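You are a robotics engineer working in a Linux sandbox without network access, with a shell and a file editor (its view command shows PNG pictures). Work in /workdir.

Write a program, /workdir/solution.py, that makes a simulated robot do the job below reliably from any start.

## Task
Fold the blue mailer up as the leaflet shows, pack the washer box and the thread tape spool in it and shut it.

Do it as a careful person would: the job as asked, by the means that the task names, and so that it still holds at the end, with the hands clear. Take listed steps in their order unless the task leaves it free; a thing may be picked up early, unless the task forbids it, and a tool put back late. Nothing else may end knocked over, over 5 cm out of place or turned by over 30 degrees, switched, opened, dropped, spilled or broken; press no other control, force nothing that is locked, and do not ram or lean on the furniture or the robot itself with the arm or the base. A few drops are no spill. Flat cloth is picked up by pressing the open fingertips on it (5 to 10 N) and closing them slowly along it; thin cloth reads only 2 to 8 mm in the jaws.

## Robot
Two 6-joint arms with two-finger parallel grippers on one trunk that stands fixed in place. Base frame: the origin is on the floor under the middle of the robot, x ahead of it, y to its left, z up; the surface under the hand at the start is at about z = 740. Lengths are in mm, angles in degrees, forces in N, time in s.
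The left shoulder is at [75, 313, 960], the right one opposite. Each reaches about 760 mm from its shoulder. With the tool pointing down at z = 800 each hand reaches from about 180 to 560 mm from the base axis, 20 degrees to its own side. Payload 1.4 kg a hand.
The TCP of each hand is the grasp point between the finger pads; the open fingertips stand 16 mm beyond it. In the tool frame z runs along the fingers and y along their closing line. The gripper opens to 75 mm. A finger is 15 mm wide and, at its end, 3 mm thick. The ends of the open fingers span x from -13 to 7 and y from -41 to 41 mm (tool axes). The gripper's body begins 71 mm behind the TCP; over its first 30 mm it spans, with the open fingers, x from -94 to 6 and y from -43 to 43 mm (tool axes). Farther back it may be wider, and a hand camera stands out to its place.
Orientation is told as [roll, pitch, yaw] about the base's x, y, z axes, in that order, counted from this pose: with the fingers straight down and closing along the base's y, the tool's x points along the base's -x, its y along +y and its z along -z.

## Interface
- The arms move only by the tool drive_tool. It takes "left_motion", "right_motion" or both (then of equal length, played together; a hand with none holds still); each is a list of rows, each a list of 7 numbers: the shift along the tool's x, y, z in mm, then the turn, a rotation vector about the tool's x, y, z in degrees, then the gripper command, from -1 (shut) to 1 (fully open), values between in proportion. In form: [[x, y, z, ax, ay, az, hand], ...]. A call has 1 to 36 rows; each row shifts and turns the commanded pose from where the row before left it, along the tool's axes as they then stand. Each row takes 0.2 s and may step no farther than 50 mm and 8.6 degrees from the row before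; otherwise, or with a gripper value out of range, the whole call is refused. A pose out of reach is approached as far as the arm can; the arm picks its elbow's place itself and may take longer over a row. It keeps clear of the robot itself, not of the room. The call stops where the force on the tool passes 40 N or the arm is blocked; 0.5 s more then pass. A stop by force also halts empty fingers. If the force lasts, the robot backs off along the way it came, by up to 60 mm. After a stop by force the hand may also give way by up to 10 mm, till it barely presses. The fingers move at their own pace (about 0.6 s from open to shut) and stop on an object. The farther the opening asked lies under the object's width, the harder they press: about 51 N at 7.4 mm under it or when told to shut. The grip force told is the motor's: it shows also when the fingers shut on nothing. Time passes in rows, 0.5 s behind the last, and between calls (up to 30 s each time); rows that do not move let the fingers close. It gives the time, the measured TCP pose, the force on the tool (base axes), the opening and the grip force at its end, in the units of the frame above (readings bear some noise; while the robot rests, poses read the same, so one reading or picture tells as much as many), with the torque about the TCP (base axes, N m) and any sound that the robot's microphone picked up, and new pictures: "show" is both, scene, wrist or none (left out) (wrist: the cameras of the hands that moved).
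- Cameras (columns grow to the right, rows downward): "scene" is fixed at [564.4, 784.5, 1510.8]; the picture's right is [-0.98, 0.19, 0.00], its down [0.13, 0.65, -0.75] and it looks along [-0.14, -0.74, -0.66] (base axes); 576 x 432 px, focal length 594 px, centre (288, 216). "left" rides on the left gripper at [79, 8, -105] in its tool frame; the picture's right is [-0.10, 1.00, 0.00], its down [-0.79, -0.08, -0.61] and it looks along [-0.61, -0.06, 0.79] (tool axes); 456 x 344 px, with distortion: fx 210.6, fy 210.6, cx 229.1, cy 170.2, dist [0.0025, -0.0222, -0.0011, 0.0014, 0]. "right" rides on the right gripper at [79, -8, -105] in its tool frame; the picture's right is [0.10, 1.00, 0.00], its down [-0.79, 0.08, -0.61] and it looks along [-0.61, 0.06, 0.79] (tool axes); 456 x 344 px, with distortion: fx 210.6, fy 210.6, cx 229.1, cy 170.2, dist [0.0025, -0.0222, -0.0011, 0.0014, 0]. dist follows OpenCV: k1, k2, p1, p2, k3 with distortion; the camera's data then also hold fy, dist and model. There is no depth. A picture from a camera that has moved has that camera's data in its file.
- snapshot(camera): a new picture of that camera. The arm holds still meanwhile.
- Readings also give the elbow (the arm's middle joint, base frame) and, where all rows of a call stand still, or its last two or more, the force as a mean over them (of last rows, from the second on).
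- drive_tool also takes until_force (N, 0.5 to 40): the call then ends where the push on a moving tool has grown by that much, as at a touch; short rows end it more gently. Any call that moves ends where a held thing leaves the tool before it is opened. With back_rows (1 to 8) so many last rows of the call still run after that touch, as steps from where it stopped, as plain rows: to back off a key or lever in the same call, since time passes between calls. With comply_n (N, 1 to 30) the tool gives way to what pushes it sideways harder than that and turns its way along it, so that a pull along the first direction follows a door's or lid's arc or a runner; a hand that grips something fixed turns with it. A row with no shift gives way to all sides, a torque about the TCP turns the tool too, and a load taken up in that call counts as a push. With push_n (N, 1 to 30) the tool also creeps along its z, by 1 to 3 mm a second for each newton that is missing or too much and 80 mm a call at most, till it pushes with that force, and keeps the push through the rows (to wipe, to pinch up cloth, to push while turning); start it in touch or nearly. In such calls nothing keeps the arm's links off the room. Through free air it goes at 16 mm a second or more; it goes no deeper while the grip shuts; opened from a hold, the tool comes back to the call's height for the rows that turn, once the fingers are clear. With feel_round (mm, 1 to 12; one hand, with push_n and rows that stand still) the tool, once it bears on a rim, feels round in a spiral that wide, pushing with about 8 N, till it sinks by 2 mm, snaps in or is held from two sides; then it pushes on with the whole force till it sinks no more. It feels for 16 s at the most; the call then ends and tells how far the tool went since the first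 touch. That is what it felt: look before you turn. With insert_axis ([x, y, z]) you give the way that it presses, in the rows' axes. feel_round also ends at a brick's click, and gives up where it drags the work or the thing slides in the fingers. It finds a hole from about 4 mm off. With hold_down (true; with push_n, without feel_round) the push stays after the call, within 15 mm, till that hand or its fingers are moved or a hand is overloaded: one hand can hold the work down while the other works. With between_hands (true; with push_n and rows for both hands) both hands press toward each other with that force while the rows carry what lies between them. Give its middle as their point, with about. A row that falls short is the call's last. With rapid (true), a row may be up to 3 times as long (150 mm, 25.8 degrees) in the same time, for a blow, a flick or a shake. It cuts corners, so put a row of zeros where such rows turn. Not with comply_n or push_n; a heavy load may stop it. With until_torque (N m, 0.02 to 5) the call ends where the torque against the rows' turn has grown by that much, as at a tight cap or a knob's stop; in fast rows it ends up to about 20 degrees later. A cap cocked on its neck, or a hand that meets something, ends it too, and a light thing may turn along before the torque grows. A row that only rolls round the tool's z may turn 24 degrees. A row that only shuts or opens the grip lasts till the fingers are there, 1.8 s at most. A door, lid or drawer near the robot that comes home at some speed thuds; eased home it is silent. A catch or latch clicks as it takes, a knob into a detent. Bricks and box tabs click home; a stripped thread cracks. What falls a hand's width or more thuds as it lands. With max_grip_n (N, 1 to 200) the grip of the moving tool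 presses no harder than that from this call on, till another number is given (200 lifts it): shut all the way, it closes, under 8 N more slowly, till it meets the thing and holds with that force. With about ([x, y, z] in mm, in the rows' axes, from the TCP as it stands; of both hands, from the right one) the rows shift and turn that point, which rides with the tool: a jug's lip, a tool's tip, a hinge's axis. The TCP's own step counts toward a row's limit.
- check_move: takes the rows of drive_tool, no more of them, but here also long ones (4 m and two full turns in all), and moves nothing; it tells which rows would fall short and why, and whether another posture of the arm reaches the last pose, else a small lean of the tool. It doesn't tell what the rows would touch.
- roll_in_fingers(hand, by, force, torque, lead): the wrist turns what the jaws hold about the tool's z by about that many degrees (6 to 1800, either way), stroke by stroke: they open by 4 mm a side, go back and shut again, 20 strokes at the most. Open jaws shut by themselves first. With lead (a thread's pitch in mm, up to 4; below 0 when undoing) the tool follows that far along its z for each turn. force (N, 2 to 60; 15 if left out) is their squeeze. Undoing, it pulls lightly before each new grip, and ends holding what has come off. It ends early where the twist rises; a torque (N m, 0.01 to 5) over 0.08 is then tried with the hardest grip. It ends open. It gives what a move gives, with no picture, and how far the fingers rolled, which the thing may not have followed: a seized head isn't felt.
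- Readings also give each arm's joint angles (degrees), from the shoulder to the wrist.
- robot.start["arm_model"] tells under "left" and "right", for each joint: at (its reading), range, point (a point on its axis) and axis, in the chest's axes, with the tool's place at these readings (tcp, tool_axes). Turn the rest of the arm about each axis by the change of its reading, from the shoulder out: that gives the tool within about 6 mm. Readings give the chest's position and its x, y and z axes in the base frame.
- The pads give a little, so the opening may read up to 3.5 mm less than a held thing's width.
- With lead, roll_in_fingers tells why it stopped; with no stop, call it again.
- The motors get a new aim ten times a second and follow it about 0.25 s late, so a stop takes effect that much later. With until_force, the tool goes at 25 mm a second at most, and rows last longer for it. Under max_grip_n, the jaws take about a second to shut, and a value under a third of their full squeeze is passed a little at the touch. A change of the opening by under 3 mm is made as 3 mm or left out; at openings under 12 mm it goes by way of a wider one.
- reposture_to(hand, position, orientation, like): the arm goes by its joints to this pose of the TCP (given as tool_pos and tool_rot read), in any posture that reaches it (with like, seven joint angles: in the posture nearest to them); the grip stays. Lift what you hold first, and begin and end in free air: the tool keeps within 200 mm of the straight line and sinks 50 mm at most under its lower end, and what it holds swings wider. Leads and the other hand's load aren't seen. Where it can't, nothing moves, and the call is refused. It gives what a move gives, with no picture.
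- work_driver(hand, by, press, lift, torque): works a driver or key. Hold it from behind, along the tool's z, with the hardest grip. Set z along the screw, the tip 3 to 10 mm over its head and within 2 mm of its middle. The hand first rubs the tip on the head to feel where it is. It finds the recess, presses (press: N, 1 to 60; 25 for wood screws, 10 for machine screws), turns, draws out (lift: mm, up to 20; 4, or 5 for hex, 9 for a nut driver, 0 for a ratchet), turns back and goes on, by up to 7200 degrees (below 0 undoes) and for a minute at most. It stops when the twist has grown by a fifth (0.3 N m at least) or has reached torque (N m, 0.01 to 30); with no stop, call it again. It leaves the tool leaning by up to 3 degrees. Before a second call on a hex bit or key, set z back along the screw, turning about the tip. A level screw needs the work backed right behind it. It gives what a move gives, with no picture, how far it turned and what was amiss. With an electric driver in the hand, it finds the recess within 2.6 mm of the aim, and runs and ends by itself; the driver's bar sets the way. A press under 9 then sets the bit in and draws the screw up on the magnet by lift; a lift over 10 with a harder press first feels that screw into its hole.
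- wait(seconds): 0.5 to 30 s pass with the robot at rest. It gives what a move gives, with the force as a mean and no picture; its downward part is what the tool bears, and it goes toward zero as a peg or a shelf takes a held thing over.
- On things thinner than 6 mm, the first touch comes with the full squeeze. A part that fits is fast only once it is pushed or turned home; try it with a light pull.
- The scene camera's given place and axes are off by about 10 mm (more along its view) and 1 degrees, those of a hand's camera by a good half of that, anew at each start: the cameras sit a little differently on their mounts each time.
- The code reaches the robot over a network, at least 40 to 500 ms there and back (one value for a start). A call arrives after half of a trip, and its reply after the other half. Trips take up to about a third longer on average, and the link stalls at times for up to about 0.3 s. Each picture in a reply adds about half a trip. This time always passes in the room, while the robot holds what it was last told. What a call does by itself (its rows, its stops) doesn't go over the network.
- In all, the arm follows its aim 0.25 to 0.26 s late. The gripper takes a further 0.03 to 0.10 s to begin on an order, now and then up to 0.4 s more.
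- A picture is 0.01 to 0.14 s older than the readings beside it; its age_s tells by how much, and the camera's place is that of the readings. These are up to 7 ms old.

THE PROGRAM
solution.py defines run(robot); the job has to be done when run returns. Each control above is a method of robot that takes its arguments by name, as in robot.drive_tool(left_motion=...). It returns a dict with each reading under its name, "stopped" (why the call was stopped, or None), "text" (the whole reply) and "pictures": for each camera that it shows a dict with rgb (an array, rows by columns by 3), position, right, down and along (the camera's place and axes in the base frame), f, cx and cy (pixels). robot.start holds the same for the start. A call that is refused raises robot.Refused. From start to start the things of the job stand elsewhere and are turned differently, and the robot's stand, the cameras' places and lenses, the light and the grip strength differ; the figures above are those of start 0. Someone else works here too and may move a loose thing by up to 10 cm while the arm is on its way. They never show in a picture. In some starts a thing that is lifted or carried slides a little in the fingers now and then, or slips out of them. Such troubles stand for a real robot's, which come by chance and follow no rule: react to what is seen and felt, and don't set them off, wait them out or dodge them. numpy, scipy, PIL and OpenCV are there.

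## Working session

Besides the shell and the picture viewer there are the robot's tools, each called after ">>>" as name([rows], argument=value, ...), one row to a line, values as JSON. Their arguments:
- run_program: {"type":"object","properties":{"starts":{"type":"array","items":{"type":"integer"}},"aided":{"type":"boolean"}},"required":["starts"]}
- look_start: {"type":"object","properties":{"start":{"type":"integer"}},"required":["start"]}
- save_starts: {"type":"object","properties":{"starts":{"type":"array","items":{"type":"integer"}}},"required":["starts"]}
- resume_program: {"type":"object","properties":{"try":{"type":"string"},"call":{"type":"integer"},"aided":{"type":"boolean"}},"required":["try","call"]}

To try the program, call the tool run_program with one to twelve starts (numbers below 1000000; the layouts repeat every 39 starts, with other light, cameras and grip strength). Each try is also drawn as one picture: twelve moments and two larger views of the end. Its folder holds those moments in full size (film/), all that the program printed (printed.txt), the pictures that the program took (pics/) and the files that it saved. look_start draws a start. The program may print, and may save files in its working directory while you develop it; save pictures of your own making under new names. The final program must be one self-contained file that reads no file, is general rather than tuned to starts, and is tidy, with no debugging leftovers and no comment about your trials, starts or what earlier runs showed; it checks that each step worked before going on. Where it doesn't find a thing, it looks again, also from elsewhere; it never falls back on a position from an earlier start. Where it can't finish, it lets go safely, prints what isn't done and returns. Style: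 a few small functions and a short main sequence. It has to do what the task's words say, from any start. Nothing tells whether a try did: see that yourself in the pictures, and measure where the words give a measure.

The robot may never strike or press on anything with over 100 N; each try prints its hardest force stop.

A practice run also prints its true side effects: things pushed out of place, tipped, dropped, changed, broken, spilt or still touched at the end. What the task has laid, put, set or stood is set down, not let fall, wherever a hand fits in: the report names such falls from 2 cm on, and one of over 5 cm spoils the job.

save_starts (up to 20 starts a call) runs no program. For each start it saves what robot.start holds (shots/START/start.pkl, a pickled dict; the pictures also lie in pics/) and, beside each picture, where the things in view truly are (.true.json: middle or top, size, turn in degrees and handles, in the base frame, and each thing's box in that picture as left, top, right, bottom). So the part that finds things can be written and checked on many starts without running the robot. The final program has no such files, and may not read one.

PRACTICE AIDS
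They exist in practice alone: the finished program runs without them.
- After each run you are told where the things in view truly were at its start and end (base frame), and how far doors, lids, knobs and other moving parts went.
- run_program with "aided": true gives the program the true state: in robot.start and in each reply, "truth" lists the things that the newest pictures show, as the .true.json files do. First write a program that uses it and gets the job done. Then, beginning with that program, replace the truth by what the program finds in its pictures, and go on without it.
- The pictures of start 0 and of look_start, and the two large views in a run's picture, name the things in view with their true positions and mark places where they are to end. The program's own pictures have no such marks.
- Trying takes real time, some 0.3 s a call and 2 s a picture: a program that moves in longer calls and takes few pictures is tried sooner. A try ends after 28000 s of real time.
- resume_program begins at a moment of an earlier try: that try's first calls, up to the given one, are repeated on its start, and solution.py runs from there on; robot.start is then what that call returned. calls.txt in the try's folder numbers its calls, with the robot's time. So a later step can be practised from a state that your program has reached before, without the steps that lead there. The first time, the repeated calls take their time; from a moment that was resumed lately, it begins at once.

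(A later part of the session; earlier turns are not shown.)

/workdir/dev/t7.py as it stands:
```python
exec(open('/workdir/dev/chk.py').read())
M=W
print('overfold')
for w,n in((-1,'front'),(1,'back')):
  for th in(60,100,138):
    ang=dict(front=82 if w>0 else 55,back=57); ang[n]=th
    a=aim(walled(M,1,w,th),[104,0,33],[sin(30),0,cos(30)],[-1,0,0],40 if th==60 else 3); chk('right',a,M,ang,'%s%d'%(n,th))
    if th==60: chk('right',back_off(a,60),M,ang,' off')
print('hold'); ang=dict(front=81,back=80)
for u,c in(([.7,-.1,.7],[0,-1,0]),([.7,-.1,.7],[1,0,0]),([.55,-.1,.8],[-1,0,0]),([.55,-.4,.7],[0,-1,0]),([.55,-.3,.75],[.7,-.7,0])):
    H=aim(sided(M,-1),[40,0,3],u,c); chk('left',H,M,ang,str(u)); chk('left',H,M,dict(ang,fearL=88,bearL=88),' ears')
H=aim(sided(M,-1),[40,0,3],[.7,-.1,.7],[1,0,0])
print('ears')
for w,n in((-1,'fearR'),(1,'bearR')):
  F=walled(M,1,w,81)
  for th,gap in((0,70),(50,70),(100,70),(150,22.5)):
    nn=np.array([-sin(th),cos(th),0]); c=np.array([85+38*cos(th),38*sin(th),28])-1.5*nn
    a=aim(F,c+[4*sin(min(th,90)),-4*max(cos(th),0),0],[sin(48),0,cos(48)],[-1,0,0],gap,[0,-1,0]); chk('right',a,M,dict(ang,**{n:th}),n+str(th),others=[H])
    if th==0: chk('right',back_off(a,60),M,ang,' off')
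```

```bash
cd /workdir/src; sed -n 1,310p steps.py
```

```text
# ---------------------------------------------------------------- looking round

AHEAD = flat(0, 0, -90)
SURVEY = (([340, 350, 230], [0, -.2, 1], [1, -.2, 0]), ([140, 380, 230], [.25, -.2, 1], [1, -.2, 0]),
          ([260, 450, 220], [0, -.35, 1], [0, -1, 0]))
WORK_VIEWS = (([130, -40, 110], [.15, -.5, .85], [0, -1, 0]), ([135, 0, 150], [0, -.2, 1], [1, 0, 0]),
              ([190, 20, 120], [.55, .1, .83], [-1, 0, 0]), ([130, 0, 120], [.5, 0, .85], [1, 0, 0]),
              ([190, -50, 150], [.62, -.2, .75], [0, -1, 0]))


def survey(cell):
    """Finds the blank, the table and the goods, and chooses where to work."""
    views = cell.tour(AHEAD, SURVEY)
    for arm in cell.arms.values():
        own = [view for view in views if view.arm is arm]
        tints = np.array([view.tint(2, 0) for view in own])
        arm.mount, arm.cast = find_mount(own), np.median(tints[tints > .17])
    cell.box = find_blank(views)
    check(cell.box is not None, "the blank isn't to be seen")
    cell.see_blank(views)
    cell.goods = {good: find_good(views, good, cell.table, cell.box @ panel_frames({})) for good in GOODS}
    cell.bench, cell.edge_pose = choose_bench(cell.table), choose_edge_pose(cell.table)


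def choose_bench(table):
    """The pose for folding: between the arms, and well on the table."""
    def amiss(y):
        return abs(y) + 9 * max(0, 80 - table.depth([400, y, 0])) + 9 * max(0, 60 - table.room_at([400, y - 70]))
    y = min(range(-160, 160, 4), key=amiss)
    return flat(400, y, -90 + y / 10)


def at_edge(table, x, yaw):
    """The blank's pose with its front wall over the table's edge, this far along the edge."""
    along = np.cross(UP, table.inward)
    return flat(*(x * along - table.inward * (table.depth(turn(UP, yaw) @ [HOOK_X, -112, 0]) + OVERHANG))[:2], yaw)


def choose_edge_pose(table):
    """The pose at the edge that leaves the arms the most leeway for swinging the floor up."""
    def score(box):
        rim = apply(box, RIM_START)
        ease = min(*(leeway(-1, each.pose) for each in swing_aims(box)), leeway(1, hold_back_wall(box, 60).pose),
                   leeway(1, hold_back_wall(box, 5).pose), (rim[RIM_START[:, 1] < 54, 0].min() - 150) / 2)
        return min(ease, 15) - abs(place(box)[2] - square) / 10 - np.sum((table.room_at(rim) < 4) & (table.depth(rim) > 30)) / 2
    square = np.degrees(np.arctan2(-table.inward[0], table.inward[1]))
    return max((at_edge(table, x, square + d) for x in range(-100, 440, 20) for d in range(-28, 29, 7)), key=score)


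# ---------------------------------------------------------------- sliding the blank

MIDDLE = frame(p=[0, 50, 0])
PRESS_POINTS = [(0, -60), (0, 20), (0, 100), (0, 210)] + [(s * x, y) for s in NAME for x, y in ((150, 0), (60, 165), (60, -50))]


def next_lay(table, box, goal):
    """Where one stroke should take the blank on its way to the goal. It is turned well away from the edge."""
    start, end = place(box @ MIDDLE), place(goal @ MIDDLE)
    way = end - start
    way[2] = (way[2] + 180) % 360 - 180
    if abs(way[2]) > 30:
        way[:2] += 80 * table.inward[:2]
        way[2] *= norm(way[:2]) < 90
    return flat(*(start + way / max(1, norm(way[:2]) / 80, abs(way[2]) / 22))) @ inv(MIDDLE)


def press(side, point, height, force=(0, 0, 0), pace=25):
    """Closed fingertips over a point of the table, leaning back as far as the reach asks."""
    reach = (point - shoulder(side)) * [1, 1, 0]
    wrist = UP - unit(reach) * np.interp(norm(reach), [380, 650], [0, .8]) + [0, -.25 * side, 0]
    return aim(np.eye(4), point + height * UP, wrist, [-.3, -side, 0], force=force, pace=pace)


def choose_press_points(table, box, target):
    """For each hand where a stroke starts and ends, allowing for slip: far apart, on the table and within reach."""
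    def ease(side, ends):
        poses = [press(side, end, 5).pose for end in ends]
        return min(*(leeway(side, pose) for pose in poses), *(table.room_at(ends) - 25),
                   *(440 - table.depth(apply(pose, np.vstack(HAND))).max() for pose in poses))

    def score(pair):
        (right, _, right_ease), (left, _, left_ease) = pair
        gap = clearance(press(1, right[0], 5).pose, apply(press(-1, left[0], 5).pose, np.vstack(HAND)))
        gap = min(gap - 60, (left - right)[:, 1].min() - 40)
        return 30 * min(right_ease, left_ease, gap / 3, 10) + norm(left[0] - right[0])
    ends = [np.array([apply(pose, [*point, 0]) for pose in (box, target)]) for point in PRESS_POINTS]
    ends = [np.array([start, end + (end - start) * (.15 + 9 / max(norm(end - start), 6))]) for start, end in ends]
    options = [[(each, side, ease(side, each)) for each in ends] for side in NAME]
    return {side: each for each, side, _ in max(product(*options), key=score)}


def stroke(cell, target):
    """Presses on the blank with both hands and slides it toward the target."""
    points, ways = choose_press_points(cell.table, cell.box, target), {}
    for side, (start, end) in points.items():
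        pull = 3.5 * (end - start) / max(norm(end - start), 10) - 9 * UP
        ways[side] = [press(side, start, 70, pace=45), press(side, start, 8), press(side, start, 4, -9 * UP, 10),
                      press(side, start, 4, pull), press(side, end, 4, pull, 12), press(side, end, 5, pace=10),
                      press(side, end, 30, pace=15), press(side, end, 130, pace=40).opened(75)]
    cell.move(ways)
    cell.box = target
    cell.see_blank([cell.view(side) for side in NAME])


def lies_at_edge(cell):
    off = place(inv(cell.edge_pose) @ cell.box)
    return abs(off[0]) < 20 and abs(off[2]) < 5 and abs(cell.table.depth(apply(cell.box, [HOOK_X, -112, 0])) + OVERHANG) < 8


def slide_to_edge(cell):
    for _ in range(20):
        along = cell.edge_pose[:3, 3] @ np.cross(UP, cell.table.inward)
        cell.edge_pose = at_edge(cell.table, along, place(cell.edge_pose)[2])
        if lies_at_edge(cell):
            return
        stroke(cell, next_lay(cell.table, cell.box, cell.edge_pose))
    raise Trouble("the blank doesn't slide to the table's edge")


def measure_arms(cell):
    """Learns the arms' errors in the postures of the work."""
    cell.see_blank(cell.tour(cell.bench, WORK_VIEWS))


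# ---------------------------------------------------------------- front and back wall

HOOK_X, OVERHANG, SWING = -50, 42, 104


def walled(box, side, wall, angle):
    """A wall's frame: x along its crease toward this side, y into the box and z up the wall."""
    R = [[1, 0, 0], [0, -wall * sin(angle), wall * cos(angle)], [0, cos(angle), sin(angle)]]
    return sided(box, side) @ frame(R, [0, wall * 53.9, 1.5])


def tipped(box, angle):
    """The mailer's frame with the floor swung up about the back crease."""
    return box @ hinge([0, 53.9, 1.5], [-1, 0, 0], angle)


def hold_back_wall(box, height, force=0):
    return aim(box, [55, 84, height], [.55, .58, .6], [1, 0, 0], force=[0, 0, -force])


def hook(box, angle, force=0, slope=60):
    """The left hand's lower finger under the front wall, with the floor swung up by this angle."""
    def ray(a):
        return np.array([0, -cos(a), sin(a)])
    point = [HOOK_X, 53.9, 1.5] + 165.8 * ray(angle) - 1.5 * ray(angle + 90) - 25 * ray(max(angle, slope))
    push = force * (ray(angle + 90) - ray(angle) * (angle < slope))
    return aim(box, point, ray(slope), [-1, 0, 0], 72, UP, push, pace=14)


def wall_grip(box, side, angle, gap=0, press=0, torque=0, tilt=38, pace=14):
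    """A hand's pinch on the front wall, which presses the box down and bends the wall inward."""
    F = walled(box, side, -1, angle)
    down = F[:3, :3].T @ [0, 0, -press]
    return aim(F, [44, 0, 34], tilted(tilt), [1, 0, 0], gap, None, down, np.cross([0, 0, -34], down) - [torque, 0, 0], pace)


def swing_aims(box):
    """The left hand's chief poses while it swings the floor up and lays it down again."""
    return [hook(box, 0).shifted(box[:3, :3] @ [0, -28, -4]), *(hook(box, angle) for angle in (0, 50, SWING)),
            *(wall_grip(tipped(box, angle), -1, 62 - angle, tilt=24) for angle in (57, 0))]


def pinches_card(cell, side):
    return 1 < cell.arms[side].opening < 7


def swing_floor(cell):
    """Creases the back wall: the right hand holds it down, and the left one swings the floor up over it."""
    box, under = cell.box, hook(cell.box, 0)
    cell.go(1, hold_back_wall(box, 12).shifted(110 * UP, 40), hold_back_wall(box, 30), hold_back_wall(box, 9),
            hold_back_wall(box, 5, 11))
    cell.go(-1, *(under.shifted(box[:3, :3] @ by, pace) for by, pace in
                  (([0, -28, 150], 40), ([0, -28, 40], 35), ([0, -28, -4], 15), ([0, 0, -4], 10))),
            *(hook(box, angle, .7 + angle / 130) for angle in np.linspace(10, SWING, 9)))
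    cell.wait(3)
    cell.go(-1, hook(box, 85), hook(box, 65), *(wall_grip(tipped(box, 57), -1, 3, gap, tilt=24) for gap in (66, 20, 0, 0)))
    check(pinches_card(cell, -1), "the front wall wasn't caught")
    lifted = hold_back_wall(box, 15)
    cell.rest({1: [hold_back_wall(box, 9), lifted, lifted.backed(60)]})


def crease_front(cell):
    """Lays the floor down by the pinched front wall, takes it to the bench and bends that wall well over."""
    def grip(box, angle, **options):
        return wall_grip(box, -1, angle, tilt=24, **options)
    box, turned = cell.box, cell.bench @ frame(turn(UP, 24))
    way = inv(box) @ turned
    way = np.r_[way[:3, 3], rotvec(way[:3, :3])]
    cell.go(-1, *(grip(tipped(box, angle), 62 - angle, press=1) for angle in (45, 33, 20)),
            grip(box, 65, press=2, torque=100),
            *(grip(box @ twist(way * share), 85, press=2, torque=130) for share in np.linspace(0, 1, 5)),
            *(grip(turned, angle, press=1 + angle / 50, torque=2.1 * angle) for angle in (100, 115, 128, 140)))
    cell.wait(11)
    cell.box = cell.bench @ frame(turn(UP, -10))
    cell.go(-1, grip(turned, 115, press=1, torque=100), grip(turned, 88, press=1), grip(cell.box, 88, press=1),
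            grip(cell.box, 85))
    let_go(cell, -1)
    cell.look({"front": 81, "back": 45})


def let_go(cell, side, distance=70, gap=30):
    """Opens a hand and draws it back."""
    cell.hold(None)
    here = cell.arms[side].aim
    slack = Aim(here.pose, gap)
    cell.rest({side: [here.opened(here.gap), slack, slack.backed(distance), slack.backed(distance).shifted(40 * UP)]})


def crease_back(cell):
    """Bends the back wall well over by its right ear."""
    def grip(angle, gap=0, torque=0, out=0, pace=14):
        F = walled(box, 1, 1, angle)
        down = F[:3, :3].T @ [0, 0, -torque / 108 - (torque > 0)]
        return aim(F, [104 + out, 0, 33 + out / 4], tilted(30), [-1, 0, 0], gap, None, down,
                   np.cross([0, 0, -33], down) - [torque, 0, 0], pace)
    box, rest = cell.box, cell.angles["back"]
    first = max(rest, 47) + 10
    cell.go(1, grip(80, 45, out=90, pace=40), grip(first, 45, out=45, pace=30), grip(first, 45, pace=20),
            grip(first), grip(first))
    check(pinches_card(cell, 1), "the back wall wasn't caught")
    cell.go(1, *(grip(angle, torque=4 * (angle - max(rest, angle / 2))) for angle in np.linspace(first + 15, 140, 5)))
    cell.wait(11)
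    cell.rest({1: [grip(110, torque=100), grip(84), grip(84, 30), grip(84, 30, out=45, pace=30),
                   grip(84, 30, out=90, pace=40)]})
    cell.look({"back": 78})


def take_front_wall(cell, side):
    """One hand takes the box by its front wall and holds it at the bench."""
    if cell.holder == side:
        return
    if cell.holder:
        let_go(cell, cell.holder)
        cell.look()
    around = wall_grip(cell.box, side, cell.angles["front"], 36, pace=20)
    cell.go(side, around.backed(70).shifted(50 * UP, 40), around.backed(45), around, around.opened(0),
            wall_grip(cell.box, side, 88, press=1), wall_grip(cell.bench, side, 88, press=2))
    check(pinches_card(cell, side), "the front wall wasn't caught")
    cell.box, cell.angles["front"] = cell.bench, 88
    cell.hold(side)
    cell.look()


# ---------------------------------------------------------------- ears and sides

def fold_ear(cell, side, wall):
    """Pokes an ear far inward, so that it springs back to square."""
    def poke(angle, force=0, clear=0):
        normal = np.array([-sin(angle), cos(angle), 0])
        point = [85 + 36 * cos(angle), 36 * sin(angle), np.interp(angle, [60, 130], [17, 17 if wall < 0 else 8])]
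        wrist = tilted(35) + [0, np.interp(angle, [0, 60, 150], [-.05, .05, .45]), 0]
        return aim(F, point - (5 + clear) * normal, wrist, [-1, 0, 0], force=force * (normal - .35 * UP * (angle > 95)), pace=14)
    take_front_wall(cell, -side)
    ear, F = named(side, WALL[wall] + " ear"), walled(cell.box, side, wall, cell.angles[WALL[wall]])
    before = poke(0, clear=12)
    cell.go(side, before.backed(90, 40), before.backed(40), before,
            *(poke(angle, angle / 62) for angle in np.linspace(20, 150, 7)))
    cell.wait(6)
    cell.rest({side: [poke(125, 1), poke(105), poke(85, clear=8), poke(85, clear=8).backed(80)]})
    cell.look({ear: 88})
    check(cell.angles[ear] > 70, "an ear doesn't stay in")


ROLL = ((45, 50, 40), (70, 48, 40), (100, 45, 39), (115, 42, 38), (130, 38, 37), (145, 33, 36), (160, 30, 32))


def on_inner_wall(raised, bent, out):
    """A point on the inner wall's outside, with the outer wall raised and the inner one bent over by these angles."""
    legs = ((58, raised), (7, raised + bent / 2), (out, raised + bent), (2, raised + bent - 90))
    return np.array([88.2, 0, 1.5]) + sum(length * tilted(90 - angle) for length, angle in legs)


def astride(F, point, tilt, gap, force=(0, 0, 0), pace=12):
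    """A hand astride a side of the box, with its inner finger at this point."""
    wrist = tilted(tilt) * cos(32) + [0, -sin(32), 0]
    return aim(F, point, wrist, [0, -1, 0], gap, tilted(90 + tilt), force, pace=pace)


def raise_side(cell, side):
    """The holding hand rolls the box a little, the other gets under the lifted side and raises it."""
    def rolled(share):
        return wall_grip(frame(p=8 * share * UP) @ box @ hinge([-side * 88.2, 0, 0], [0, -side, 0], 15 * share), -side, 88)
    box, F, under = cell.box, sided(cell.box, side), on_inner_wall(20, 15, 40)
    cell.go(-side, rolled(.5), rolled(1))
    cell.go(side, astride(F, under + [70, 0, 25], 58, 0, pace=40), astride(F, under + [40, 0, -4], 58, 0, pace=25),
            astride(F, under, 58, 0, pace=20))
    cell.go(-side, rolled(.5), wall_grip(box, -side, 88, press=3))
    cell.go(side, *(astride(F, on_inner_wall(raised, bent, 42), 55, gap, raised / 80 * tilted(-raised - bent))
                    for raised, bent, gap in ((36, 14, 0), (52, 15, 20), (68, 16, 40), (84, 20, 54))))


def roll_in(cell, side, stages):
    """One finger props the outer wall, and the other rolls the inner wall over and down."""
    def stage(bent, prop, out):
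        point = on_inner_wall(90, bent, out)
        span = point - [90, 0, prop]
        return astride(sided(cell.box, side), point, np.degrees(np.arctan2(span[2], -span[0])), norm(span),
                       [-1.2 * (bent < 90), 0, -bent / 50])
    cell.go(side, *(stage(*each) for each in stages))


def around_lid(box, side, angle, gap, out=0, pace=20):
    return aim(walled(box, side, 1, angle), [62 + out, 0, 112 + out / 3], tilted(70), UP, gap, pace=pace)
```

```bash
cd /workdir/src; sed -n 310,600p steps.py; cat dev.py x1.py tv.py t7.py
```

```text
def pinch_side(cell, side):
    """Pinches the inner wall to the outer one just over the floor, and pushes its tabs to their slots."""
    def pinch(gap, height, force=0):
        return astride(F, [86.7 - gap if gap else 83, 0, height], 0, gap, [0, force / 4, -force])
    F, arm = sided(cell.box, side), cell.arms[side]
    cell.go(side, pinch(30, 24, 1), pinch(36, 15, 1), pinch(38, 4, 3), max_grip_n=12)
    height = arm.pose()[2, 3] - TABLE + 5
    cell.go(side, *(pinch(gap, height) for gap in (38, 24, 12, 0, 0, 0)))
    for squeeze in (20, 30, 45):
        if arm.opening > 11:
            cell.go(side, pinch(0, height), pinch(0, height), max_grip_n=squeeze)
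    cell.go(side, pinch(0, height, 20))
    cell.wait(2)
    cell.go(side, pinch(0, height, 8), pinch(18, height, 4))
    cell.go(side, astride(F, [38, 0, 14], 0, 66), astride(F, [38, 0, 85], 0, 66, pace=25), max_grip_n=200)
    cell.rest({side: []})


def press_side(cell, side):
    """Presses on top of a side, so that its tabs click home."""
    def top(height, force=0, pace=20):
        return aim(sided(cell.box, side), [80, 0, height], [0, -sin(14), cos(14)], [1, 0, 0], force=[0, force / 8, -force], pace=pace)
    cell.go(side, top(100, pace=35), top(80), top(63, 2, 10), top(61, 24))
    cell.wait(1.5)
    cell.rest({side: [top(62, 2), top(100)]})


def fold_side(cell, side):
    """Raises the outer wall, and locks the inner wall over the ears while the other hand keeps the back upright."""
    creases, clicks = [named(side, part) for part in ("outer", "top", "inner")], cell.clicks
    take_front_wall(cell, -side)
    raise_side(cell, side)
    roll_in(cell, side, ROLL[:3])
    let_go(cell, -side)
    cell.go(-side, *(around_lid(cell.box, -side, *each) for each in
                     ((88, 70, 95, 40), (80, 70, 80), (80, 70), (84, 8), (92, 8))))
    roll_in(cell, side, ROLL[3:])
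    pinch_side(cell, side)
    cell.angles.update(dict.fromkeys(creases, 90), front=87, back=88)
    cell.hold(-side)
    cell.look({creases[0]: 90})
    check(cell.angles[creases[0]] > 78, "a side has sprung open")
    press_side(cell, side)
    cell.hold(None)
    cell.rest({-side: [around_lid(cell.box, -side, 88, 60), around_lid(cell.box, -side, 88, 60, 95, 30)]})
    cell.look({creases[0]: 90})
    check(cell.clicks > clicks, "the tabs haven't clicked home")


# ---------------------------------------------------------------- the goods

FOLDED = {crease: 90 for crease in PANELS if crease.split()[-1] not in ("floor", "lid", "flap", "wing")}


def rim_points(box, angles):
    return np.einsum("nij,nj->ni", (box @ panel_frames(angles))[RIM_PANEL, :3], np.c_[RIM_START, np.ones(len(RIM_START))])


def grasp(pose, tilt, slope=0, gap=75, force=0, pace=20):
    """The left hand round a good, leaning toward the x of its pose."""
    return aim(pose @ hinge([0, 0, 9], [1, 0, 0], slope), [-tilt / 14, 0, 2 + 6 * sin(tilt)], tilted(tilt), [1, 0, 0], gap,
               force=[0, 0, -force], pace=pace)


def choose_grasp(cell, good, pose, mailer, tilts):
    """How easily the good can be taken at this pose beside the mailer's points, and by which pose, tilt and slope."""
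    def ease(option):
        taking = grasp(*option)
        poses = taking.pose, taking.backed(100).pose, taking.shifted(30 * UP).pose
        return min(*(leeway(-1, each) for each in poses), *(clearance(each, points) / 2 - 4 for each in poses), 14) - abs(option[2]) / 3
    others = [apply(at, GOODS[0].solid * [1.4, 1.4, 1]) for other, at in cell.goods.items() if other is not good and at is not None]
    points = np.vstack([mailer[mailer[:, 2] > TABLE + 10], *others, np.zeros(3)])
    poses = [pose @ frame(turn(UP, heading)) for heading in range(0, 360, 20 if good.round else 180)]
    best = max(product(poses, tilts, (0,) if good.round else (0, -10, 10)), key=ease)
    return ease(best), best


def seek(cell, good, views):
    """Finds the good in these views or, failing that, from elsewhere."""
    for shift in ((0, 0), (60, 120), (90, -60), None):
        cell.goods[good] = find_good(views, good, cell.table, cell.box @ panel_frames(cell.angles))
        if cell.goods[good] is not None:
            return
        check(shift, f"the {good.name} isn't to be seen")
        views = cell.tour(flat(*shift, -90) @ frame(p=60 * UP), SURVEY)


def pick(cell, good, tilts):
    """Takes the good with the left hand, after a close look, and lifts it a little. Gives the hand's tilt."""
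    arm, mailer = cell.arms[-1], rim_points(cell.box, cell.angles)
    for looks in range(5):
        _, hold = choose_grasp(cell, good, cell.goods[good], mailer, tilts)
        over = grasp(*hold).backed(100, 40)
        if looks and norm(over.pose[:3, 3] - arm.pose()[:3, 3]) < 50:
            break
        cell.go(-1, over.shifted(60 * UP, 40), over)
        seek(cell, good, [cell.view(-1)])
    cell.go(-1, over, grasp(*hold).backed(30), grasp(*hold, force=1, pace=10), grasp(*hold, gap=0, force=1),
            *[grasp(*hold, gap=0)] * 3, grasp(*hold[:2], gap=0).shifted(26 * UP, 15), max_grip_n=25)
    check(holds(cell, good), f"the {good.name} wasn't caught")
    return hold[1]


def holds(cell, good):
    return -6 < cell.arms[-1].opening - good.width < 4


def put(cell, good, pose, tilt, over):
    """Carries the good by way of these poses, sets it down at the last one and lets go."""
    cell.go(-1, *(grasp(each, tilt, gap=0, pace=25) for each in over))
    check(holds(cell, good), f"the {good.name} has slipped out")
    cell.go(-1, grasp(frame(p=8 * UP) @ pose, tilt, gap=0, pace=15), grasp(pose, tilt, gap=0, force=1.5, pace=8))
    check(holds(cell, good), f"the {good.name} has slipped out")
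    free = grasp(pose, tilt, gap=good.width + 8)
    cell.go(-1, free, free, free.backed(20, 10), free.backed(45), free.backed(45).shifted(60 * UP), max_grip_n=200)


def swept_points(cell):
    """The points that the blank passes on its way to the edge, and with its lid raised from there to the bench."""
    lays, turned = [cell.box], cell.bench @ frame(turn(UP, 24))
    for _ in range(14):
        lays.append(next_lay(cell.table, lays[-1], cell.edge_pose))
    carried = [flat(*each) for each in np.linspace(place(cell.edge_pose), place(turned), 6)]
    carried += [cell.bench @ frame(turn(UP, yaw)) for yaw in (12, 0, -10)]
    return np.vstack([rim_points(each, {}) for each in lays] + [rim_points(each, {"back": 45}) for each in carried])


def clear_way(cell, good):
    """Moves the good aside if it lies in the blank's way or couldn't be packed from where it is."""
    def suits(pose, margin):
        return (norm((swept - pose[:3, 3])[:, :2], axis=1).min() > 45 + 2 * margin
                and choose_grasp(cell, good, pose, folded, good.tilts)[0] > margin)
    swept, folded = swept_points(cell), rim_points(cell.bench, FOLDED)
    if cell.goods[good] is None:
        seek(cell, good, [])
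    if suits(cell.goods[good], 3):
        return
    spots = GRID[::5, ::5][(cell.table.room[::5, ::5] > 55) & (norm(GRID[::5, ::5] - shoulder(-1), axis=2) < 720)]
    others = [at[:3, 3] for other, at in cell.goods.items() if other is not good and at is not None]
    poses = [flat(*spot[:2], np.degrees(np.arctan2(*(shoulder(-1) - spot)[1::-1])))
             for spot in sorted(spots, key=lambda spot: norm(spot - cell.goods[good][:3, 3]))
             if all(norm(spot - other) > 95 for other in others)]
    pose = next((pose for margin in (8, 3, 0) for pose in poses if suits(pose, margin)), None)
    check(pose is not None, f"there is no room for the {good.name}")
    tilt = pick(cell, good, (18, 30, 42))
    put(cell, good, pose, tilt, [frame(p=26 * UP) @ pose])
    cell.goods[good] = pose


def pack(cell, good):
    """Carries the good round the lid's wing and over the left side, and sets it on the floor."""
    tilt = pick(cell, good, good.tilts)
    start = apply(inv(cell.box), cell.goods[good][:3, 3])
    way = [(-215, max(start[1], 0), 26), (-215, -4, 26), (-150, -4, 72), (good.slot, -2, 72), (good.slot, 0, 3)]
    *over, slot = [cell.box @ frame(turn(UP, 180), point) for point in way]
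    put(cell, good, slot, tilt, over)
    cell.goods[good] = None
    cell.rest({-1: [cell.arms[-1].aim.shifted(-130 * cell.box[:3, 0] - 20 * cell.box[:3, 1])]})
    cell.look()


# ---------------------------------------------------------------- the lid

def lidded(box, side, lean):
    """The lid's frame, like a wall's, at this lean from the vertical."""
    return walled(box @ frame(p=58 * UP), side, 1, 90 + lean)


def flapped(box, side, lean, bend):
    return lidded(box, side, lean) @ frame(turn([-1, 0, 0], bend), 104.7 * UP)


def lean_of_lid(cell):
    return cell.angles["back"] + cell.angles["lid"] - 90


def take_lid(cell, side):
    """One hand holds the box by the lid, from the side, across the wing that is still flat."""
    def grip(lean, gap=0, press=0):
        return aim(lidded(cell.box, side, lean), [59, 0, 28], tilted(65), -UP, gap, force=[0, 0, -press])
    if cell.holder != side:
        around = grip(lean_of_lid(cell), 56)
        cell.go(side, around.backed(125, 40), around, around.opened(0), grip(0, press=3), grip(0, press=3))
        check(pinches_card(cell, side), "the lid wasn't caught")
        cell.angles["lid"] = 90 - cell.angles["back"]
        cell.hold(side)
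        cell.look()


def take_flap(cell, side):
    """One hand holds the box by the folded flap."""
    F = flapped(cell.box, side, lean_of_lid(cell), cell.angles["flap"])
    around, pressed = (aim(F, [44, 0, 22], tilted(45), [1, 0, 0], gap, force=-press * F[2, :3]) for gap, press in ((40, 0), (0, 5)))
    cell.go(side, around.backed(70, 40), around, around.opened(0), pressed, pressed)
    check(pinches_card(cell, side), "the flap wasn't caught")
    cell.hold(side)
    cell.look()


def fold_wing(cell, side):
    """One finger sweeps the wing inward; the other gets behind the lid, and both squeeze the wing on."""
    def sweep(angle, gap=0, force=0, clear=0, out=35):
        normal = np.array([-sin(angle), cos(angle), 0])
        point = [77 + out * cos(angle), out * sin(angle), np.interp(angle, [90, 150], [48, 36])]
        point = point - (clear + np.interp(angle, [0, 80, 100], [5.5, 4.5, 1.5])) * normal
        wrist = tilted(65) + [0, np.interp(angle, [0, 60, 95, 135], [.14, .25, .25, .05]), 0]
        return aim(lidded(cell.box, side, lean_of_lid(cell)), point, wrist, -UP, gap, [0, -1, 0],
                   force * normal * [1, angle < 100, 0], pace=14)
    cell.work(sweep(0, clear=14).backed(50, 40), sweep(0, clear=14), sweep(20, 0, .9), sweep(40, 0, 1.7))
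    cell.work(sweep(60, 0, 2.3), sweep(78, 46, 2.9))
    cell.work(sweep(95, 46, 3.3), sweep(115, 41, 3), sweep(135, 29, 2))
    cell.work(sweep(150, 19.3, out=32), sweep(160, 14, out=31))
    cell.wait(6)
    cell.work(sweep(135, 32, 1), sweep(110, 43), sweep(85, 46, clear=6), sweep(85, 46, clear=6).backed(45))
    cell.rest({side: []})
    cell.look({named(side, "wing"): 94})
    check(cell.angles[named(side, "wing")] > 80, "a wing doesn't stay in")


def fold_first_wing(cell):
    take_lid(cell, -1)
    fold_wing(cell, 1)


def fold_flap(cell):
    """Pokes the flap over, only so far that it still springs against the front wall when shut."""
    def poke(angle, force=0, clear=0, pace=10):
        normal = np.array([0, cos(angle), -sin(angle)])
        point = [25, 42 * sin(angle), 104.7 + 42 * cos(angle)] - (5 + clear) * normal
        wrist = tilted(np.interp(angle, [0, 90], [36, 24])) + [0, .12, 0]
        return aim(lidded(cell.box, 1, lean_of_lid(cell)), point, wrist, [1, 0, 0], force=force * normal, pace=pace)
    take_lid(cell, -1)
    cell.work(poke(0, clear=16).backed(55, 40), poke(0, clear=16, pace=20), poke(5, 1), poke(15, 4), poke(25, 6.5), poke(35, 6.5))
    cell.work(poke(55, 5.5), poke(75, 5), poke(90, 5), poke(102, 5))
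    cell.wait(4)
    cell.work(poke(80, 2), poke(55, clear=8), poke(55, clear=8).backed(50))
    cell.rest({1: []})
    cell.look({"flap": 62})
    check(cell.angles["flap"] > 45, "the flap doesn't stay bent")


def fold_second_wing(cell):
    if cell.holder:
        let_go(cell, -1, 125, 36)
        cell.look()
    take_flap(cell, 1)
    fold_wing(cell, -1)
    let_go(cell, 1, gap=36)
    cell.look()


def straddle(box, lean, bend, gap=None, force=0, lift=0, pace=12):
    """The right hand astride the crease between lid and flap, with its front finger on the flap."""
    on_flap = apply(flapped(np.eye(4), 1, lean, bend), [0, -1.5, 28])
    span = apply(lidded(np.eye(4), 1, lean), [0, -1.5, 76.7]) - on_flap
    up = unit([0, -max(span[2], 0), span[1]])
    return aim(box, on_flap + lift * up, up + [np.interp(lean, [0, 45], [.45, .15]), 0, 0], [1, 0, 0], gap or norm(span),
               [0, 1, 0], [0, 0, -force], pace=pace)


def shut(cell):
    """Brings the lid down, squeezes the flap in behind the front wall and presses the lid home."""
    def on_lid(lean, gap, force=0, lift=0):
        point = apply(lidded(np.eye(4), 1, lean), [0, -1.5 - lift, 80])
        return aim(box, point, [.15, -sin(28), cos(28)], [1, 0, 0], gap, [0, -1, 0], [0, 0, -force], pace=12)
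    box, bend = cell.box, cell.angles["flap"]
    cell.go(1, straddle(box, 0, bend, 50, lift=25).shifted(box[:3, :3] @ [60, -30, 10], 40),
            straddle(box, 0, bend, 50, lift=18, pace=25), straddle(box, 0, bend, 50, .5), straddle(box, 8, bend + 12, 50, 2),
            straddle(box, 18, bend + 16, 50, 2.5))
    cell.go(1, straddle(box, 30, bend + 15, 52, 2.6), straddle(box, 42, bend + 13, 52, 2.5))
    cell.go(1, straddle(box, 49, 85, force=3), straddle(box, 50, 98, force=3.5))
    cell.go(1, straddle(box, 52, 114, force=3.5))
    cell.go(1, straddle(box, 60, 115, force=3.5))
    cell.go(1, straddle(box, 68, 110, force=3.5))
    cell.go(1, on_lid(74, 48, 1.5), on_lid(82, 52, 2.5), on_lid(90, 52, 4), on_lid(91, 52, 7))
    cell.wait(9)
    cell.rest({1: [on_lid(90, 52, 2), on_lid(90, 52, lift=10), on_lid(90, 52, lift=60)]})
    cell.angles["flap"] = 88
    cell.look({"lid": 90})
    check(lean_of_lid(cell) > 84, "the lid doesn't stay shut")


# ================================================================ dev harness
import pickle, os, io, glob, time, sys, traceback
np.set_printoptions(precision=1, suppress=True, linewidth=220)
G_ = globals()
class Pk(pickle.Pickler):
    def persistent_id(s, o):
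        if isinstance(o, type) and G_.get(o.__name__) is o and o.__name__ in ('Cell', 'Arm', 'Aim', 'View', 'Table'): return o.__name__
        if isinstance(o, Good): return 'good%d' % GOODS.index(o)
        if isinstance(o, Spy): return 'robot'
class Upk(pickle.Unpickler):
    def persistent_load(s, k): return GOODS[int(k[4:])] if k.startswith('good') else None if k == 'robot' else G_[k]
def dump(o, f):
    with open(f, 'wb') as h: Pk(h).dump(o)
def load(f): return Upk(open(f, 'rb')).load()
def _vs(s):
    d = {k: v for k, v in s.__dict__.items() if k not in ('known', 'blue', 'rgb')}
    if '_png' not in d: d['_png'] = s._png = cv2.imencode('.png', s.rgb)[1].tobytes()
    return d
def _vl(s, d): s.__dict__.update(d); s.rgb = cv2.imdecode(np.frombuffer(d['_png'], np.uint8), 1)
View.__getstate__, View.__setstate__ = _vs, _vl
def log(*a):
    with open('log.txt', 'a') as f: print(*a, file=f)
def tname(n):
    n = n.replace('blue mailer ', '').replace('wall top', 'top').replace(' wall', '').replace('lid wing', 'wing')
    return 'flap' if 'flap' in n else n
def sh(n): return n.replace('right ', 'R').replace('left ', 'L').replace('front ear', 'fe').replace('back ear', 'be').replace('outer', 'o').replace('inner', 'i').replace('top', 't').replace('wing', 'w')
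class Spy:
    def __init__(s, r, n=0, true=None): s.r, s.start, s.n, s.last, s.lastn, s.true, s.fresh = r, r.start, n, r.start, n, true or {}, set(); s.note(r.start)
    def note(s, rep):
        for t in rep.get('truth') or []: s.true[tname(t['name'])] = t; s.fresh.add(tname(t['name']))
    def __getattr__(s, k):
        def f(**kw):
            rep = getattr(s.r, k)(**kw); s.n += 1; s.note(rep)
            if 'left_tool_pos' in rep: s.last, s.lastn = rep, s.n
            for l in rep['text'].split('\n'):
                if l and not l.startswith(('time_s', 'left_', 'right_', 'chest', 'left joints', 'right joints')) and k != 'snapshot': log('    TEXT', s.n, l[:170])
            return rep
        return f
def truth_line(c):
    T = c.robot.true
    if 'blue mailer' not in T: return ''
    m = T['blue mailer']
    return 'true %s %s t%s ' % (m['centre'], m['yaw'], m['tilt']) + ' '.join('%s=%.0f%s' % (sh(k), T[k]['now'], '' if k in c.robot.fresh else '?') for k in PANELS if k in T and abs(T[k].get('now', 0)) > 3)
def wrap(cls, name, after=None, before=None):
    f = getattr(cls, name)
    def g(s, *a, **k):
        b = before(s, *a, **k) if before else None
        try: return f(s, *a, **k)
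        finally:
            if after: after(s, b, *a, **k)
    setattr(cls, name, g)
def caller():
    f = sys._getframe(2)
    while f.f_code.co_name in ('g', 'go', 'rest', 'move', 'caller', 'moved', 'tour', 'brace'): f = f.f_back
    return '%s:%d' % (f.f_code.co_name, f.f_lineno)
def moved(c, b, ways, **k):
    M = c.box if c.box is not None else np.eye(4); out = []
    for side in ways:
        a = c.arms[side]; T, W = inv(M) @ a.pose(), inv(M) @ a.aim.pose
        out.append('%s p%s e%s o%.1f' % (a.name[0], T[:3, 3].round(), (T - W)[:3, 3], a.opening))
    log('  #%d %s t%.0f' % (c.robot.n, caller(), c.robot.last['time_s']), ' | '.join(out))
    if caller().split(':')[0] in PEEK or caller() in PEEK:
        c.robot.fresh = set()
        for side in ways: c.view(side)
        log('       ', truth_line(c))
def viewed(f):
    def g(c, side):
        v = f(c, side); dump(v, 'v%03d.pkl' % c.robot.n); return v
    return g
def before_look(c, *a, **k):
    if not a: c.robot.fresh = set()
    return dict(box=c.box, angles=dict(c.angles), n=c.robot.n, holder=c.holder, t=time.process_time())
def looked(c, b, *a, **k):
    log('  LOOK %d %s cpu %.1f est %s' % (c.robot.n, caller(), time.process_time() - b['t'], place(c.box)), ' '.join('%s=%.0f' % (sh(k), v) for k, v in c.angles.items() if abs(v) > 3))
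    log('       ', truth_line(c))
    if not a: dump(dict(b, end=c.robot.n, args=k, true=c.robot.true, fresh=c.robot.fresh, box2=c.box, angles2=c.angles), 'look%03d.pkl' % c.robot.n)
    else: log('        edge %.0f %.0f' % (np.degrees(np.arctan2(*c.table.inward[1::-1])), c.table.edge), 'goal', None if c.edge_pose is None else place(c.edge_pose), 'errors', c.arms[-1].errors, c.arms[1].errors)
PEEK = ()
Cell.view = viewed(Cell.view)
wrap(Cell, 'move', moved); wrap(Cell, 'look', looked, before_look); wrap(Cell, 'see_blank', looked, before_look)
def sig(r): return np.r_[r['time_s'] / 3, r['left_tool_pos'], r['right_tool_pos'], r['left_tool_rot'], r['right_tool_rot']]
def dev_run(robot, steps, upto=None):
    first = None
    if robot.start['time_s'] > 1:
        fs = sorted(glob.glob('/workdir/runs/*/sig_*.npy'))[::-1]; f = min(fs, key=lambda f: norm(np.load(f) - sig(robot.start)).round(0))
        d = load(f.replace('sig_', 'st_').replace('.npy', '.pkl')); cell = d['cell']; cell.robot = Spy(robot, d['n'], d['true']); first = d['name']
        log('resumed', f, norm(np.load(f) - sig(robot.start)))
    else: cell = Cell(Spy(robot))
    for name, step, *args in steps:
        if first and name != first: continue
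        first = None; r = cell.robot
        if r.lastn:
            key = '%03d_%s' % (r.lastn, name.replace(' ', '-')); dump(dict(cell=cell, n=r.lastn, name=name, true=r.true), 'st_%s.pkl' % key); np.save('sig_%s.npy' % key, sig(r.last))
        if name == upto: break
        log('== %s (call %d)' % (name, r.lastn))
        try: DO(cell, step, *args)
        except Exception as e:
            log('FAILED', name, traceback.format_exc(limit=-3) if not isinstance(e, Trouble) else e); print('FAILED', name, e)
            r.fresh = set(); [cell.view(s) for s in NAME]; log('       ', truth_line(cell)); break
    log('end', cell.robot.last['time_s'], 'cpu %.0f' % time.process_time())
def DO(cell, step, *args): step(cell, *args)
STEPS=(("survey",survey),("clearS",clear_way,GOODS[0]),("clearW",clear_way,GOODS[1]),("slide",slide_to_edge),("measure",measure_arms),("slide2",slide_to_edge),("swing",swing_floor),("front",crease_front),("back",crease_back),
 ("earRF",fold_ear,1,-1),("earRB",fold_ear,1,1),("earLF",fold_ear,-1,-1),("earLB",fold_ear,-1,1),("sideL",fold_side,-1),("sideR",fold_side,1),("packS",pack,GOODS[0]),("packW",pack,GOODS[1]),
 ("wingR",fold_first_wing),("flap",fold_flap),("wingL",fold_second_wing),("shut",shut),("end",None))
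PEEK=('shut','roll_in','pick','put')
def run(robot): dev_run(robot,STEPS,'end')
# offline helpers
import pickle,glob,time,os,sys
for f in ('core','model','vision','cell','steps','dev'):
    if os.path.exists('/workdir/src/%s.py'%f): exec(open('/workdir/src/%s.py'%f).read())
np.set_printoptions(precision=1,suppress=True,linewidth=200)
def se3(v): return frame(Rotation.from_rotvec(v[3:]).as_matrix(),v[:3])
NOM={-1:inv(TIP)@se3([79.2,7.7,-104.2,-0.4964,-0.5475,1.6017]),1:inv(TIP)@se3([79.2,-7.8,-104.4,-0.5337,-0.4839,1.4153])}
def mkarms():
    A={}
    for h in NOM:
        a=Arm.__new__(Arm); a.side=h; a.name=NAME[h]; a.errors=np.zeros(15); a.mount=NOM[h]; a.cast=.31; A[h]=a
    return A
def loadold(f,A,cal=False):
    d=pickle.load(open(f,'rb'))
    for h,a in A.items():
        a.q=d['q'][a.name]; a.opening=d['op'][a.name]
        if cal: a.errors=np.r_[d['mis'][a.name],np.zeros(9)]; a.mount=inv(TIP)@d['mount'][a.name]
    s=-1 if d['cam']=='left' else 1
    A[s].told_mount=inv(forward(s,A[s].q)[0])@camera_frame(d['pic'])
    v=View(A[s],A[-s],d['pic']); v.d=d; return v
def overlay(v,img,gam=.7):
    o=(255*(v.rgb[...,::-1]/255)**gam*(.7+.3*v.known[...,None])).astype(np.uint8); e=cv2.morphologyEx(np.uint8(img),cv2.MORPH_GRADIENT,np.ones((2,2)))>0; o[e]=(0,0,255); return o
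def sheet(ims,cols,sc=1):
    ims=[cv2.resize(i if i.ndim==3 else np.dstack([i]*3),None,fx=sc,fy=sc,interpolation=cv2.INTER_AREA) for i in ims]
    while len(ims)%cols: ims.append(ims[0]*0)
    cv2.imwrite('/workdir/tmp/a.png',np.vstack([np.hstack(ims[i:i+cols]) for i in range(0,len(ims),cols)]))
def top_image(V): return np.dstack([mosaic(V,[v.rgb[...,c] for v in V])[0] for c in (2,1,0)]).astype(np.uint8)
exec(open('tv.py').read())
# dry run of the goods planning on saved survey states
for f in sorted(glob.glob('/workdir/runs/048*/st_007_slide.pkl')):
    c=load(f)['cell']; c.held=None; t=time.time(); print(f,place(c.box),place(c.edge_pose),place(c.bench))
    def pick(cell,good,tilts):
        e,h=choose_grasp(cell,good,cell.goods[good],rim_points(cell.box,cell.angles),tilts); print('      pick',good.name,'%.0f'%e,place(h[0]),h[1:]); return h[1]
    def put(cell,good,pose,tilt,over): print('      put',place(pose),'%.0f'%leeway(-1,grasp(pose,tilt).pose))
    for g in GOODS: clear_way(c,g)
    c.box=c.bench; c.angles=FOLDED
    for g in GOODS:
        tl=pick(c,g,g.tilts); start=apply(inv(c.box),c.goods[g][:3,3]); c.goods[g]=None
        print('      way',np.array([leeway(-1,grasp(c.box@frame(turn(UP,180),p),tl).pose) for p in [(-215, max(start[1], 0), 26), (-215, -4, 26), (-150, -4, 72), (g.slot, -2, 72), (g.slot, 0, 3)]]))
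    print('   %.1f'%(time.time()-t))
```

```bash
cd /workdir/dev; cat lay.py; python3 lay.py; ls /workdir/shots | head -50; ls /workdir/runs | tail -8
```

```text
import json,glob,pickle,cv2,numpy as np
ims=[]
for k in range(39):
    T={}
    for f in glob.glob('/workdir/shots/%d/**/*.true.json'%k,recursive=True):
        d=json.load(open(f)); d=d if isinstance(d,list) else d.get('things',d)
        for t in d: T[t['name']]=t
    g=lambda n:(np.round(T[n]['centre'][:2]).astype(int).tolist(),int(T[n].get('yaw',0))) if n in T else None
    s=pickle.load(open('/workdir/shots/%d/start.pkl'%k,'rb'))
    print(k,g('blue mailer'),'W',g('washer box'),'S',g('thread tape spool'),'Lf',g('leaflet'),[n for n in T if not n.startswith(('blue m','washer box','thread tape','leaflet'))],np.round(s['pictures']['scene']['position']).astype(int).tolist())
    im=s['pictures']['scene']['rgb'][...,::-1].copy(); im=cv2.resize(im,None,fx=.5,fy=.5,interpolation=cv2.INTER_AREA); cv2.putText(im,str(k),(3,16),0,.6,(0,0,255),2); ims.append(im)
ims.append(ims[0]*0)
for j in range(2): cv2.imwrite('/workdir/tmp/lay%d.png'%j,np.vstack([np.hstack(ims[j*20+i:j*20+i+5]) for i in range(0,20,5)]))
0 ([364, 16], -137) W ([567, 229], -178) S ([633, 96], 35) Lf None [] [564, 784, 1511]
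1 ([354, -14], -127) W ([596, 192], 37) S ([620, 75], 23) Lf None [] [555, 759, 1514]
2 ([339, -33], -106) W ([510, 216], -42) S ([591, 116], 61) Lf None [] [767, 620, 1453]
3 ([441, -101], -108) W ([575, 253], -99) S ([660, 172], 64) Lf None [] [727, 653, 1562]
4 ([519, -269], 121) W ([595, 117], 22) S ([679, -20], 55) Lf None [] [874, 576, 1394]
5 ([301, -83], -118) W ([473, 161], -131) S ([521, 74], 30) Lf None [] [739, 678, 1354]
6 ([299, -219], -46) W ([492, 168], 30) S ([506, 47], 63) Lf None [] [405, 607, 1535]
7 ([354, -116], -115) W ([561, 156], 29) S ([671, 116], 45) Lf None [] [661, 791, 1882]
8 ([454, -163], 119) W ([559, 99], -47) S ([618, -4], 59) Lf None [] [564, 600, 1560]
9 ([386, 10], -135) W ([566, 293], -117) S ([629, 184], 45) Lf None [] [608, 898, 1422]
10 ([355, -5], -106) W ([520, 244], 136) S ([595, 122], 8) Lf None [] [593, 844, 1372]
11 ([315, -202], -135) W ([522, 64], 63) S ([559, -28], 45) Lf None [] [418, 566, 1632]
12 ([251, -128], -139) W ([430, 102], -136) S ([528, 100], 54) Lf None [] [468, 552, 1668]
13 ([313, -136], -72) W ([462, 164], -13) S ([561, 83], 40) Lf None [] [703, 480, 1586]
14 ([286, -195], -156) W ([489, 172], 140) S ([529, 52], 54) Lf None [] [664, 575, 1580]
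15 ([342, -252], -101) W ([477, 71], 105) S ([543, 7], 38) Lf None [] [836, 408, 1538]
16 ([313, -158], -143) W ([473, 117], -73) S ([598, 27], 34) Lf None [] [610, 807, 1811]
17 ([330, -77], -124) W ([499, 156], -113) S ([537, 76], 18) Lf None [] [821, 829, 1801]
18 ([421, -96], -135) W ([581, 189], 152) S ([665, 78], 45) Lf None [] [754, 785, 1384]
19 ([378, -156], -104) W ([542, 63], 133) S ([667, 50], 38) Lf None [] [851, 869, 1738]
20 ([359, -55], -130) W ([575, 137], -140) S ([627, 17], 41) Lf None [] [566, 606, 1352]
21 ([360, -64], -157) W ([484, 232], 34) S ([549, 150], 56) Lf None [] [400, 835, 1375]
22 ([244, -131], -135) W ([404, 137], 151) S ([488, 42], 45) Lf ([554, -441], -135) [] [587, 504, 1507]
23 ([378, 15], -136) W ([581, 196], -99) S ([658, 96], 23) Lf None [] [235, 1028, 2141]
24 ([295, -96], -130) W ([470, 124], 88) S ([530, -3], 36) Lf None [] [982, 773, 1698]
25 ([386, -27], -100) W ([524, 259], 74) S ([589, 122], 12) Lf None [] [-1203, -736, 2115]
26 ([530, 16], 140) W ([545, 233], 72) S ([647, 142], 33) Lf None [] [541, 712, 1558]
27 ([294, -46], -122) W ([424, 176], 146) S ([514, 58], 58) Lf None [] [-263, -298, 1564]
28 ([277, -183], -124) W ([420, 78], 25) S ([492, 35], 24) Lf None [] [717, 677, 1402]
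29 ([482, -197], -167) W ([586, 65], 23) S ([645, -26], 52) Lf None [] [551, 820, 1879]
30 ([416, -2], -166) W ([624, 252], -45) S ([690, 181], 46) Lf None [] [700, 706, 1352]
31 ([354, -127], -173) W ([492, 89], 22) S ([602, -34], 54) Lf None [] [910, 813, 1766]
32 ([312, -102], -172) W ([504, 159], -178) S ([612, 76], 40) Lf None [] [201, 618, 1635]
33 ([437, 83], -90) W ([489, 586], 142) S ([429, 409], 73) Lf None [] [255, 854, 1503]
34 ([306, -292], -122) W ([435, 47], 131) S ([553, 10], 69) Lf None [] [514, 455, 1645]
35 ([297, -203], -148) W ([425, 130], 151) S ([554, 86], 65) Lf None [] [617, 688, 1401]
36 ([421, -81], -70) W ([493, 200], 89) S ([637, 143], 47) Lf None [] [-548, -285, 2165]
37 ([244, -131], -135) W ([383, 83], 145) S ([488, 42], 45) Lf None [] [661, 599, 1495]
38 ([322, -199], -130) W ([488, 138], 106) S ([595, 34], 11) Lf None [] [1064, 387, 1382]
0
1
10
11
12
13
14
15
16
17
18
19
2
20
21
22
23
24
25
26
27
28
29
3
30
31
32
33
34
35
36
37
38
4
5
6
7
8
9
046_start22
046_start33
046_start4
047_start18
048_start0
048_start18
048_start36
048_start4
```

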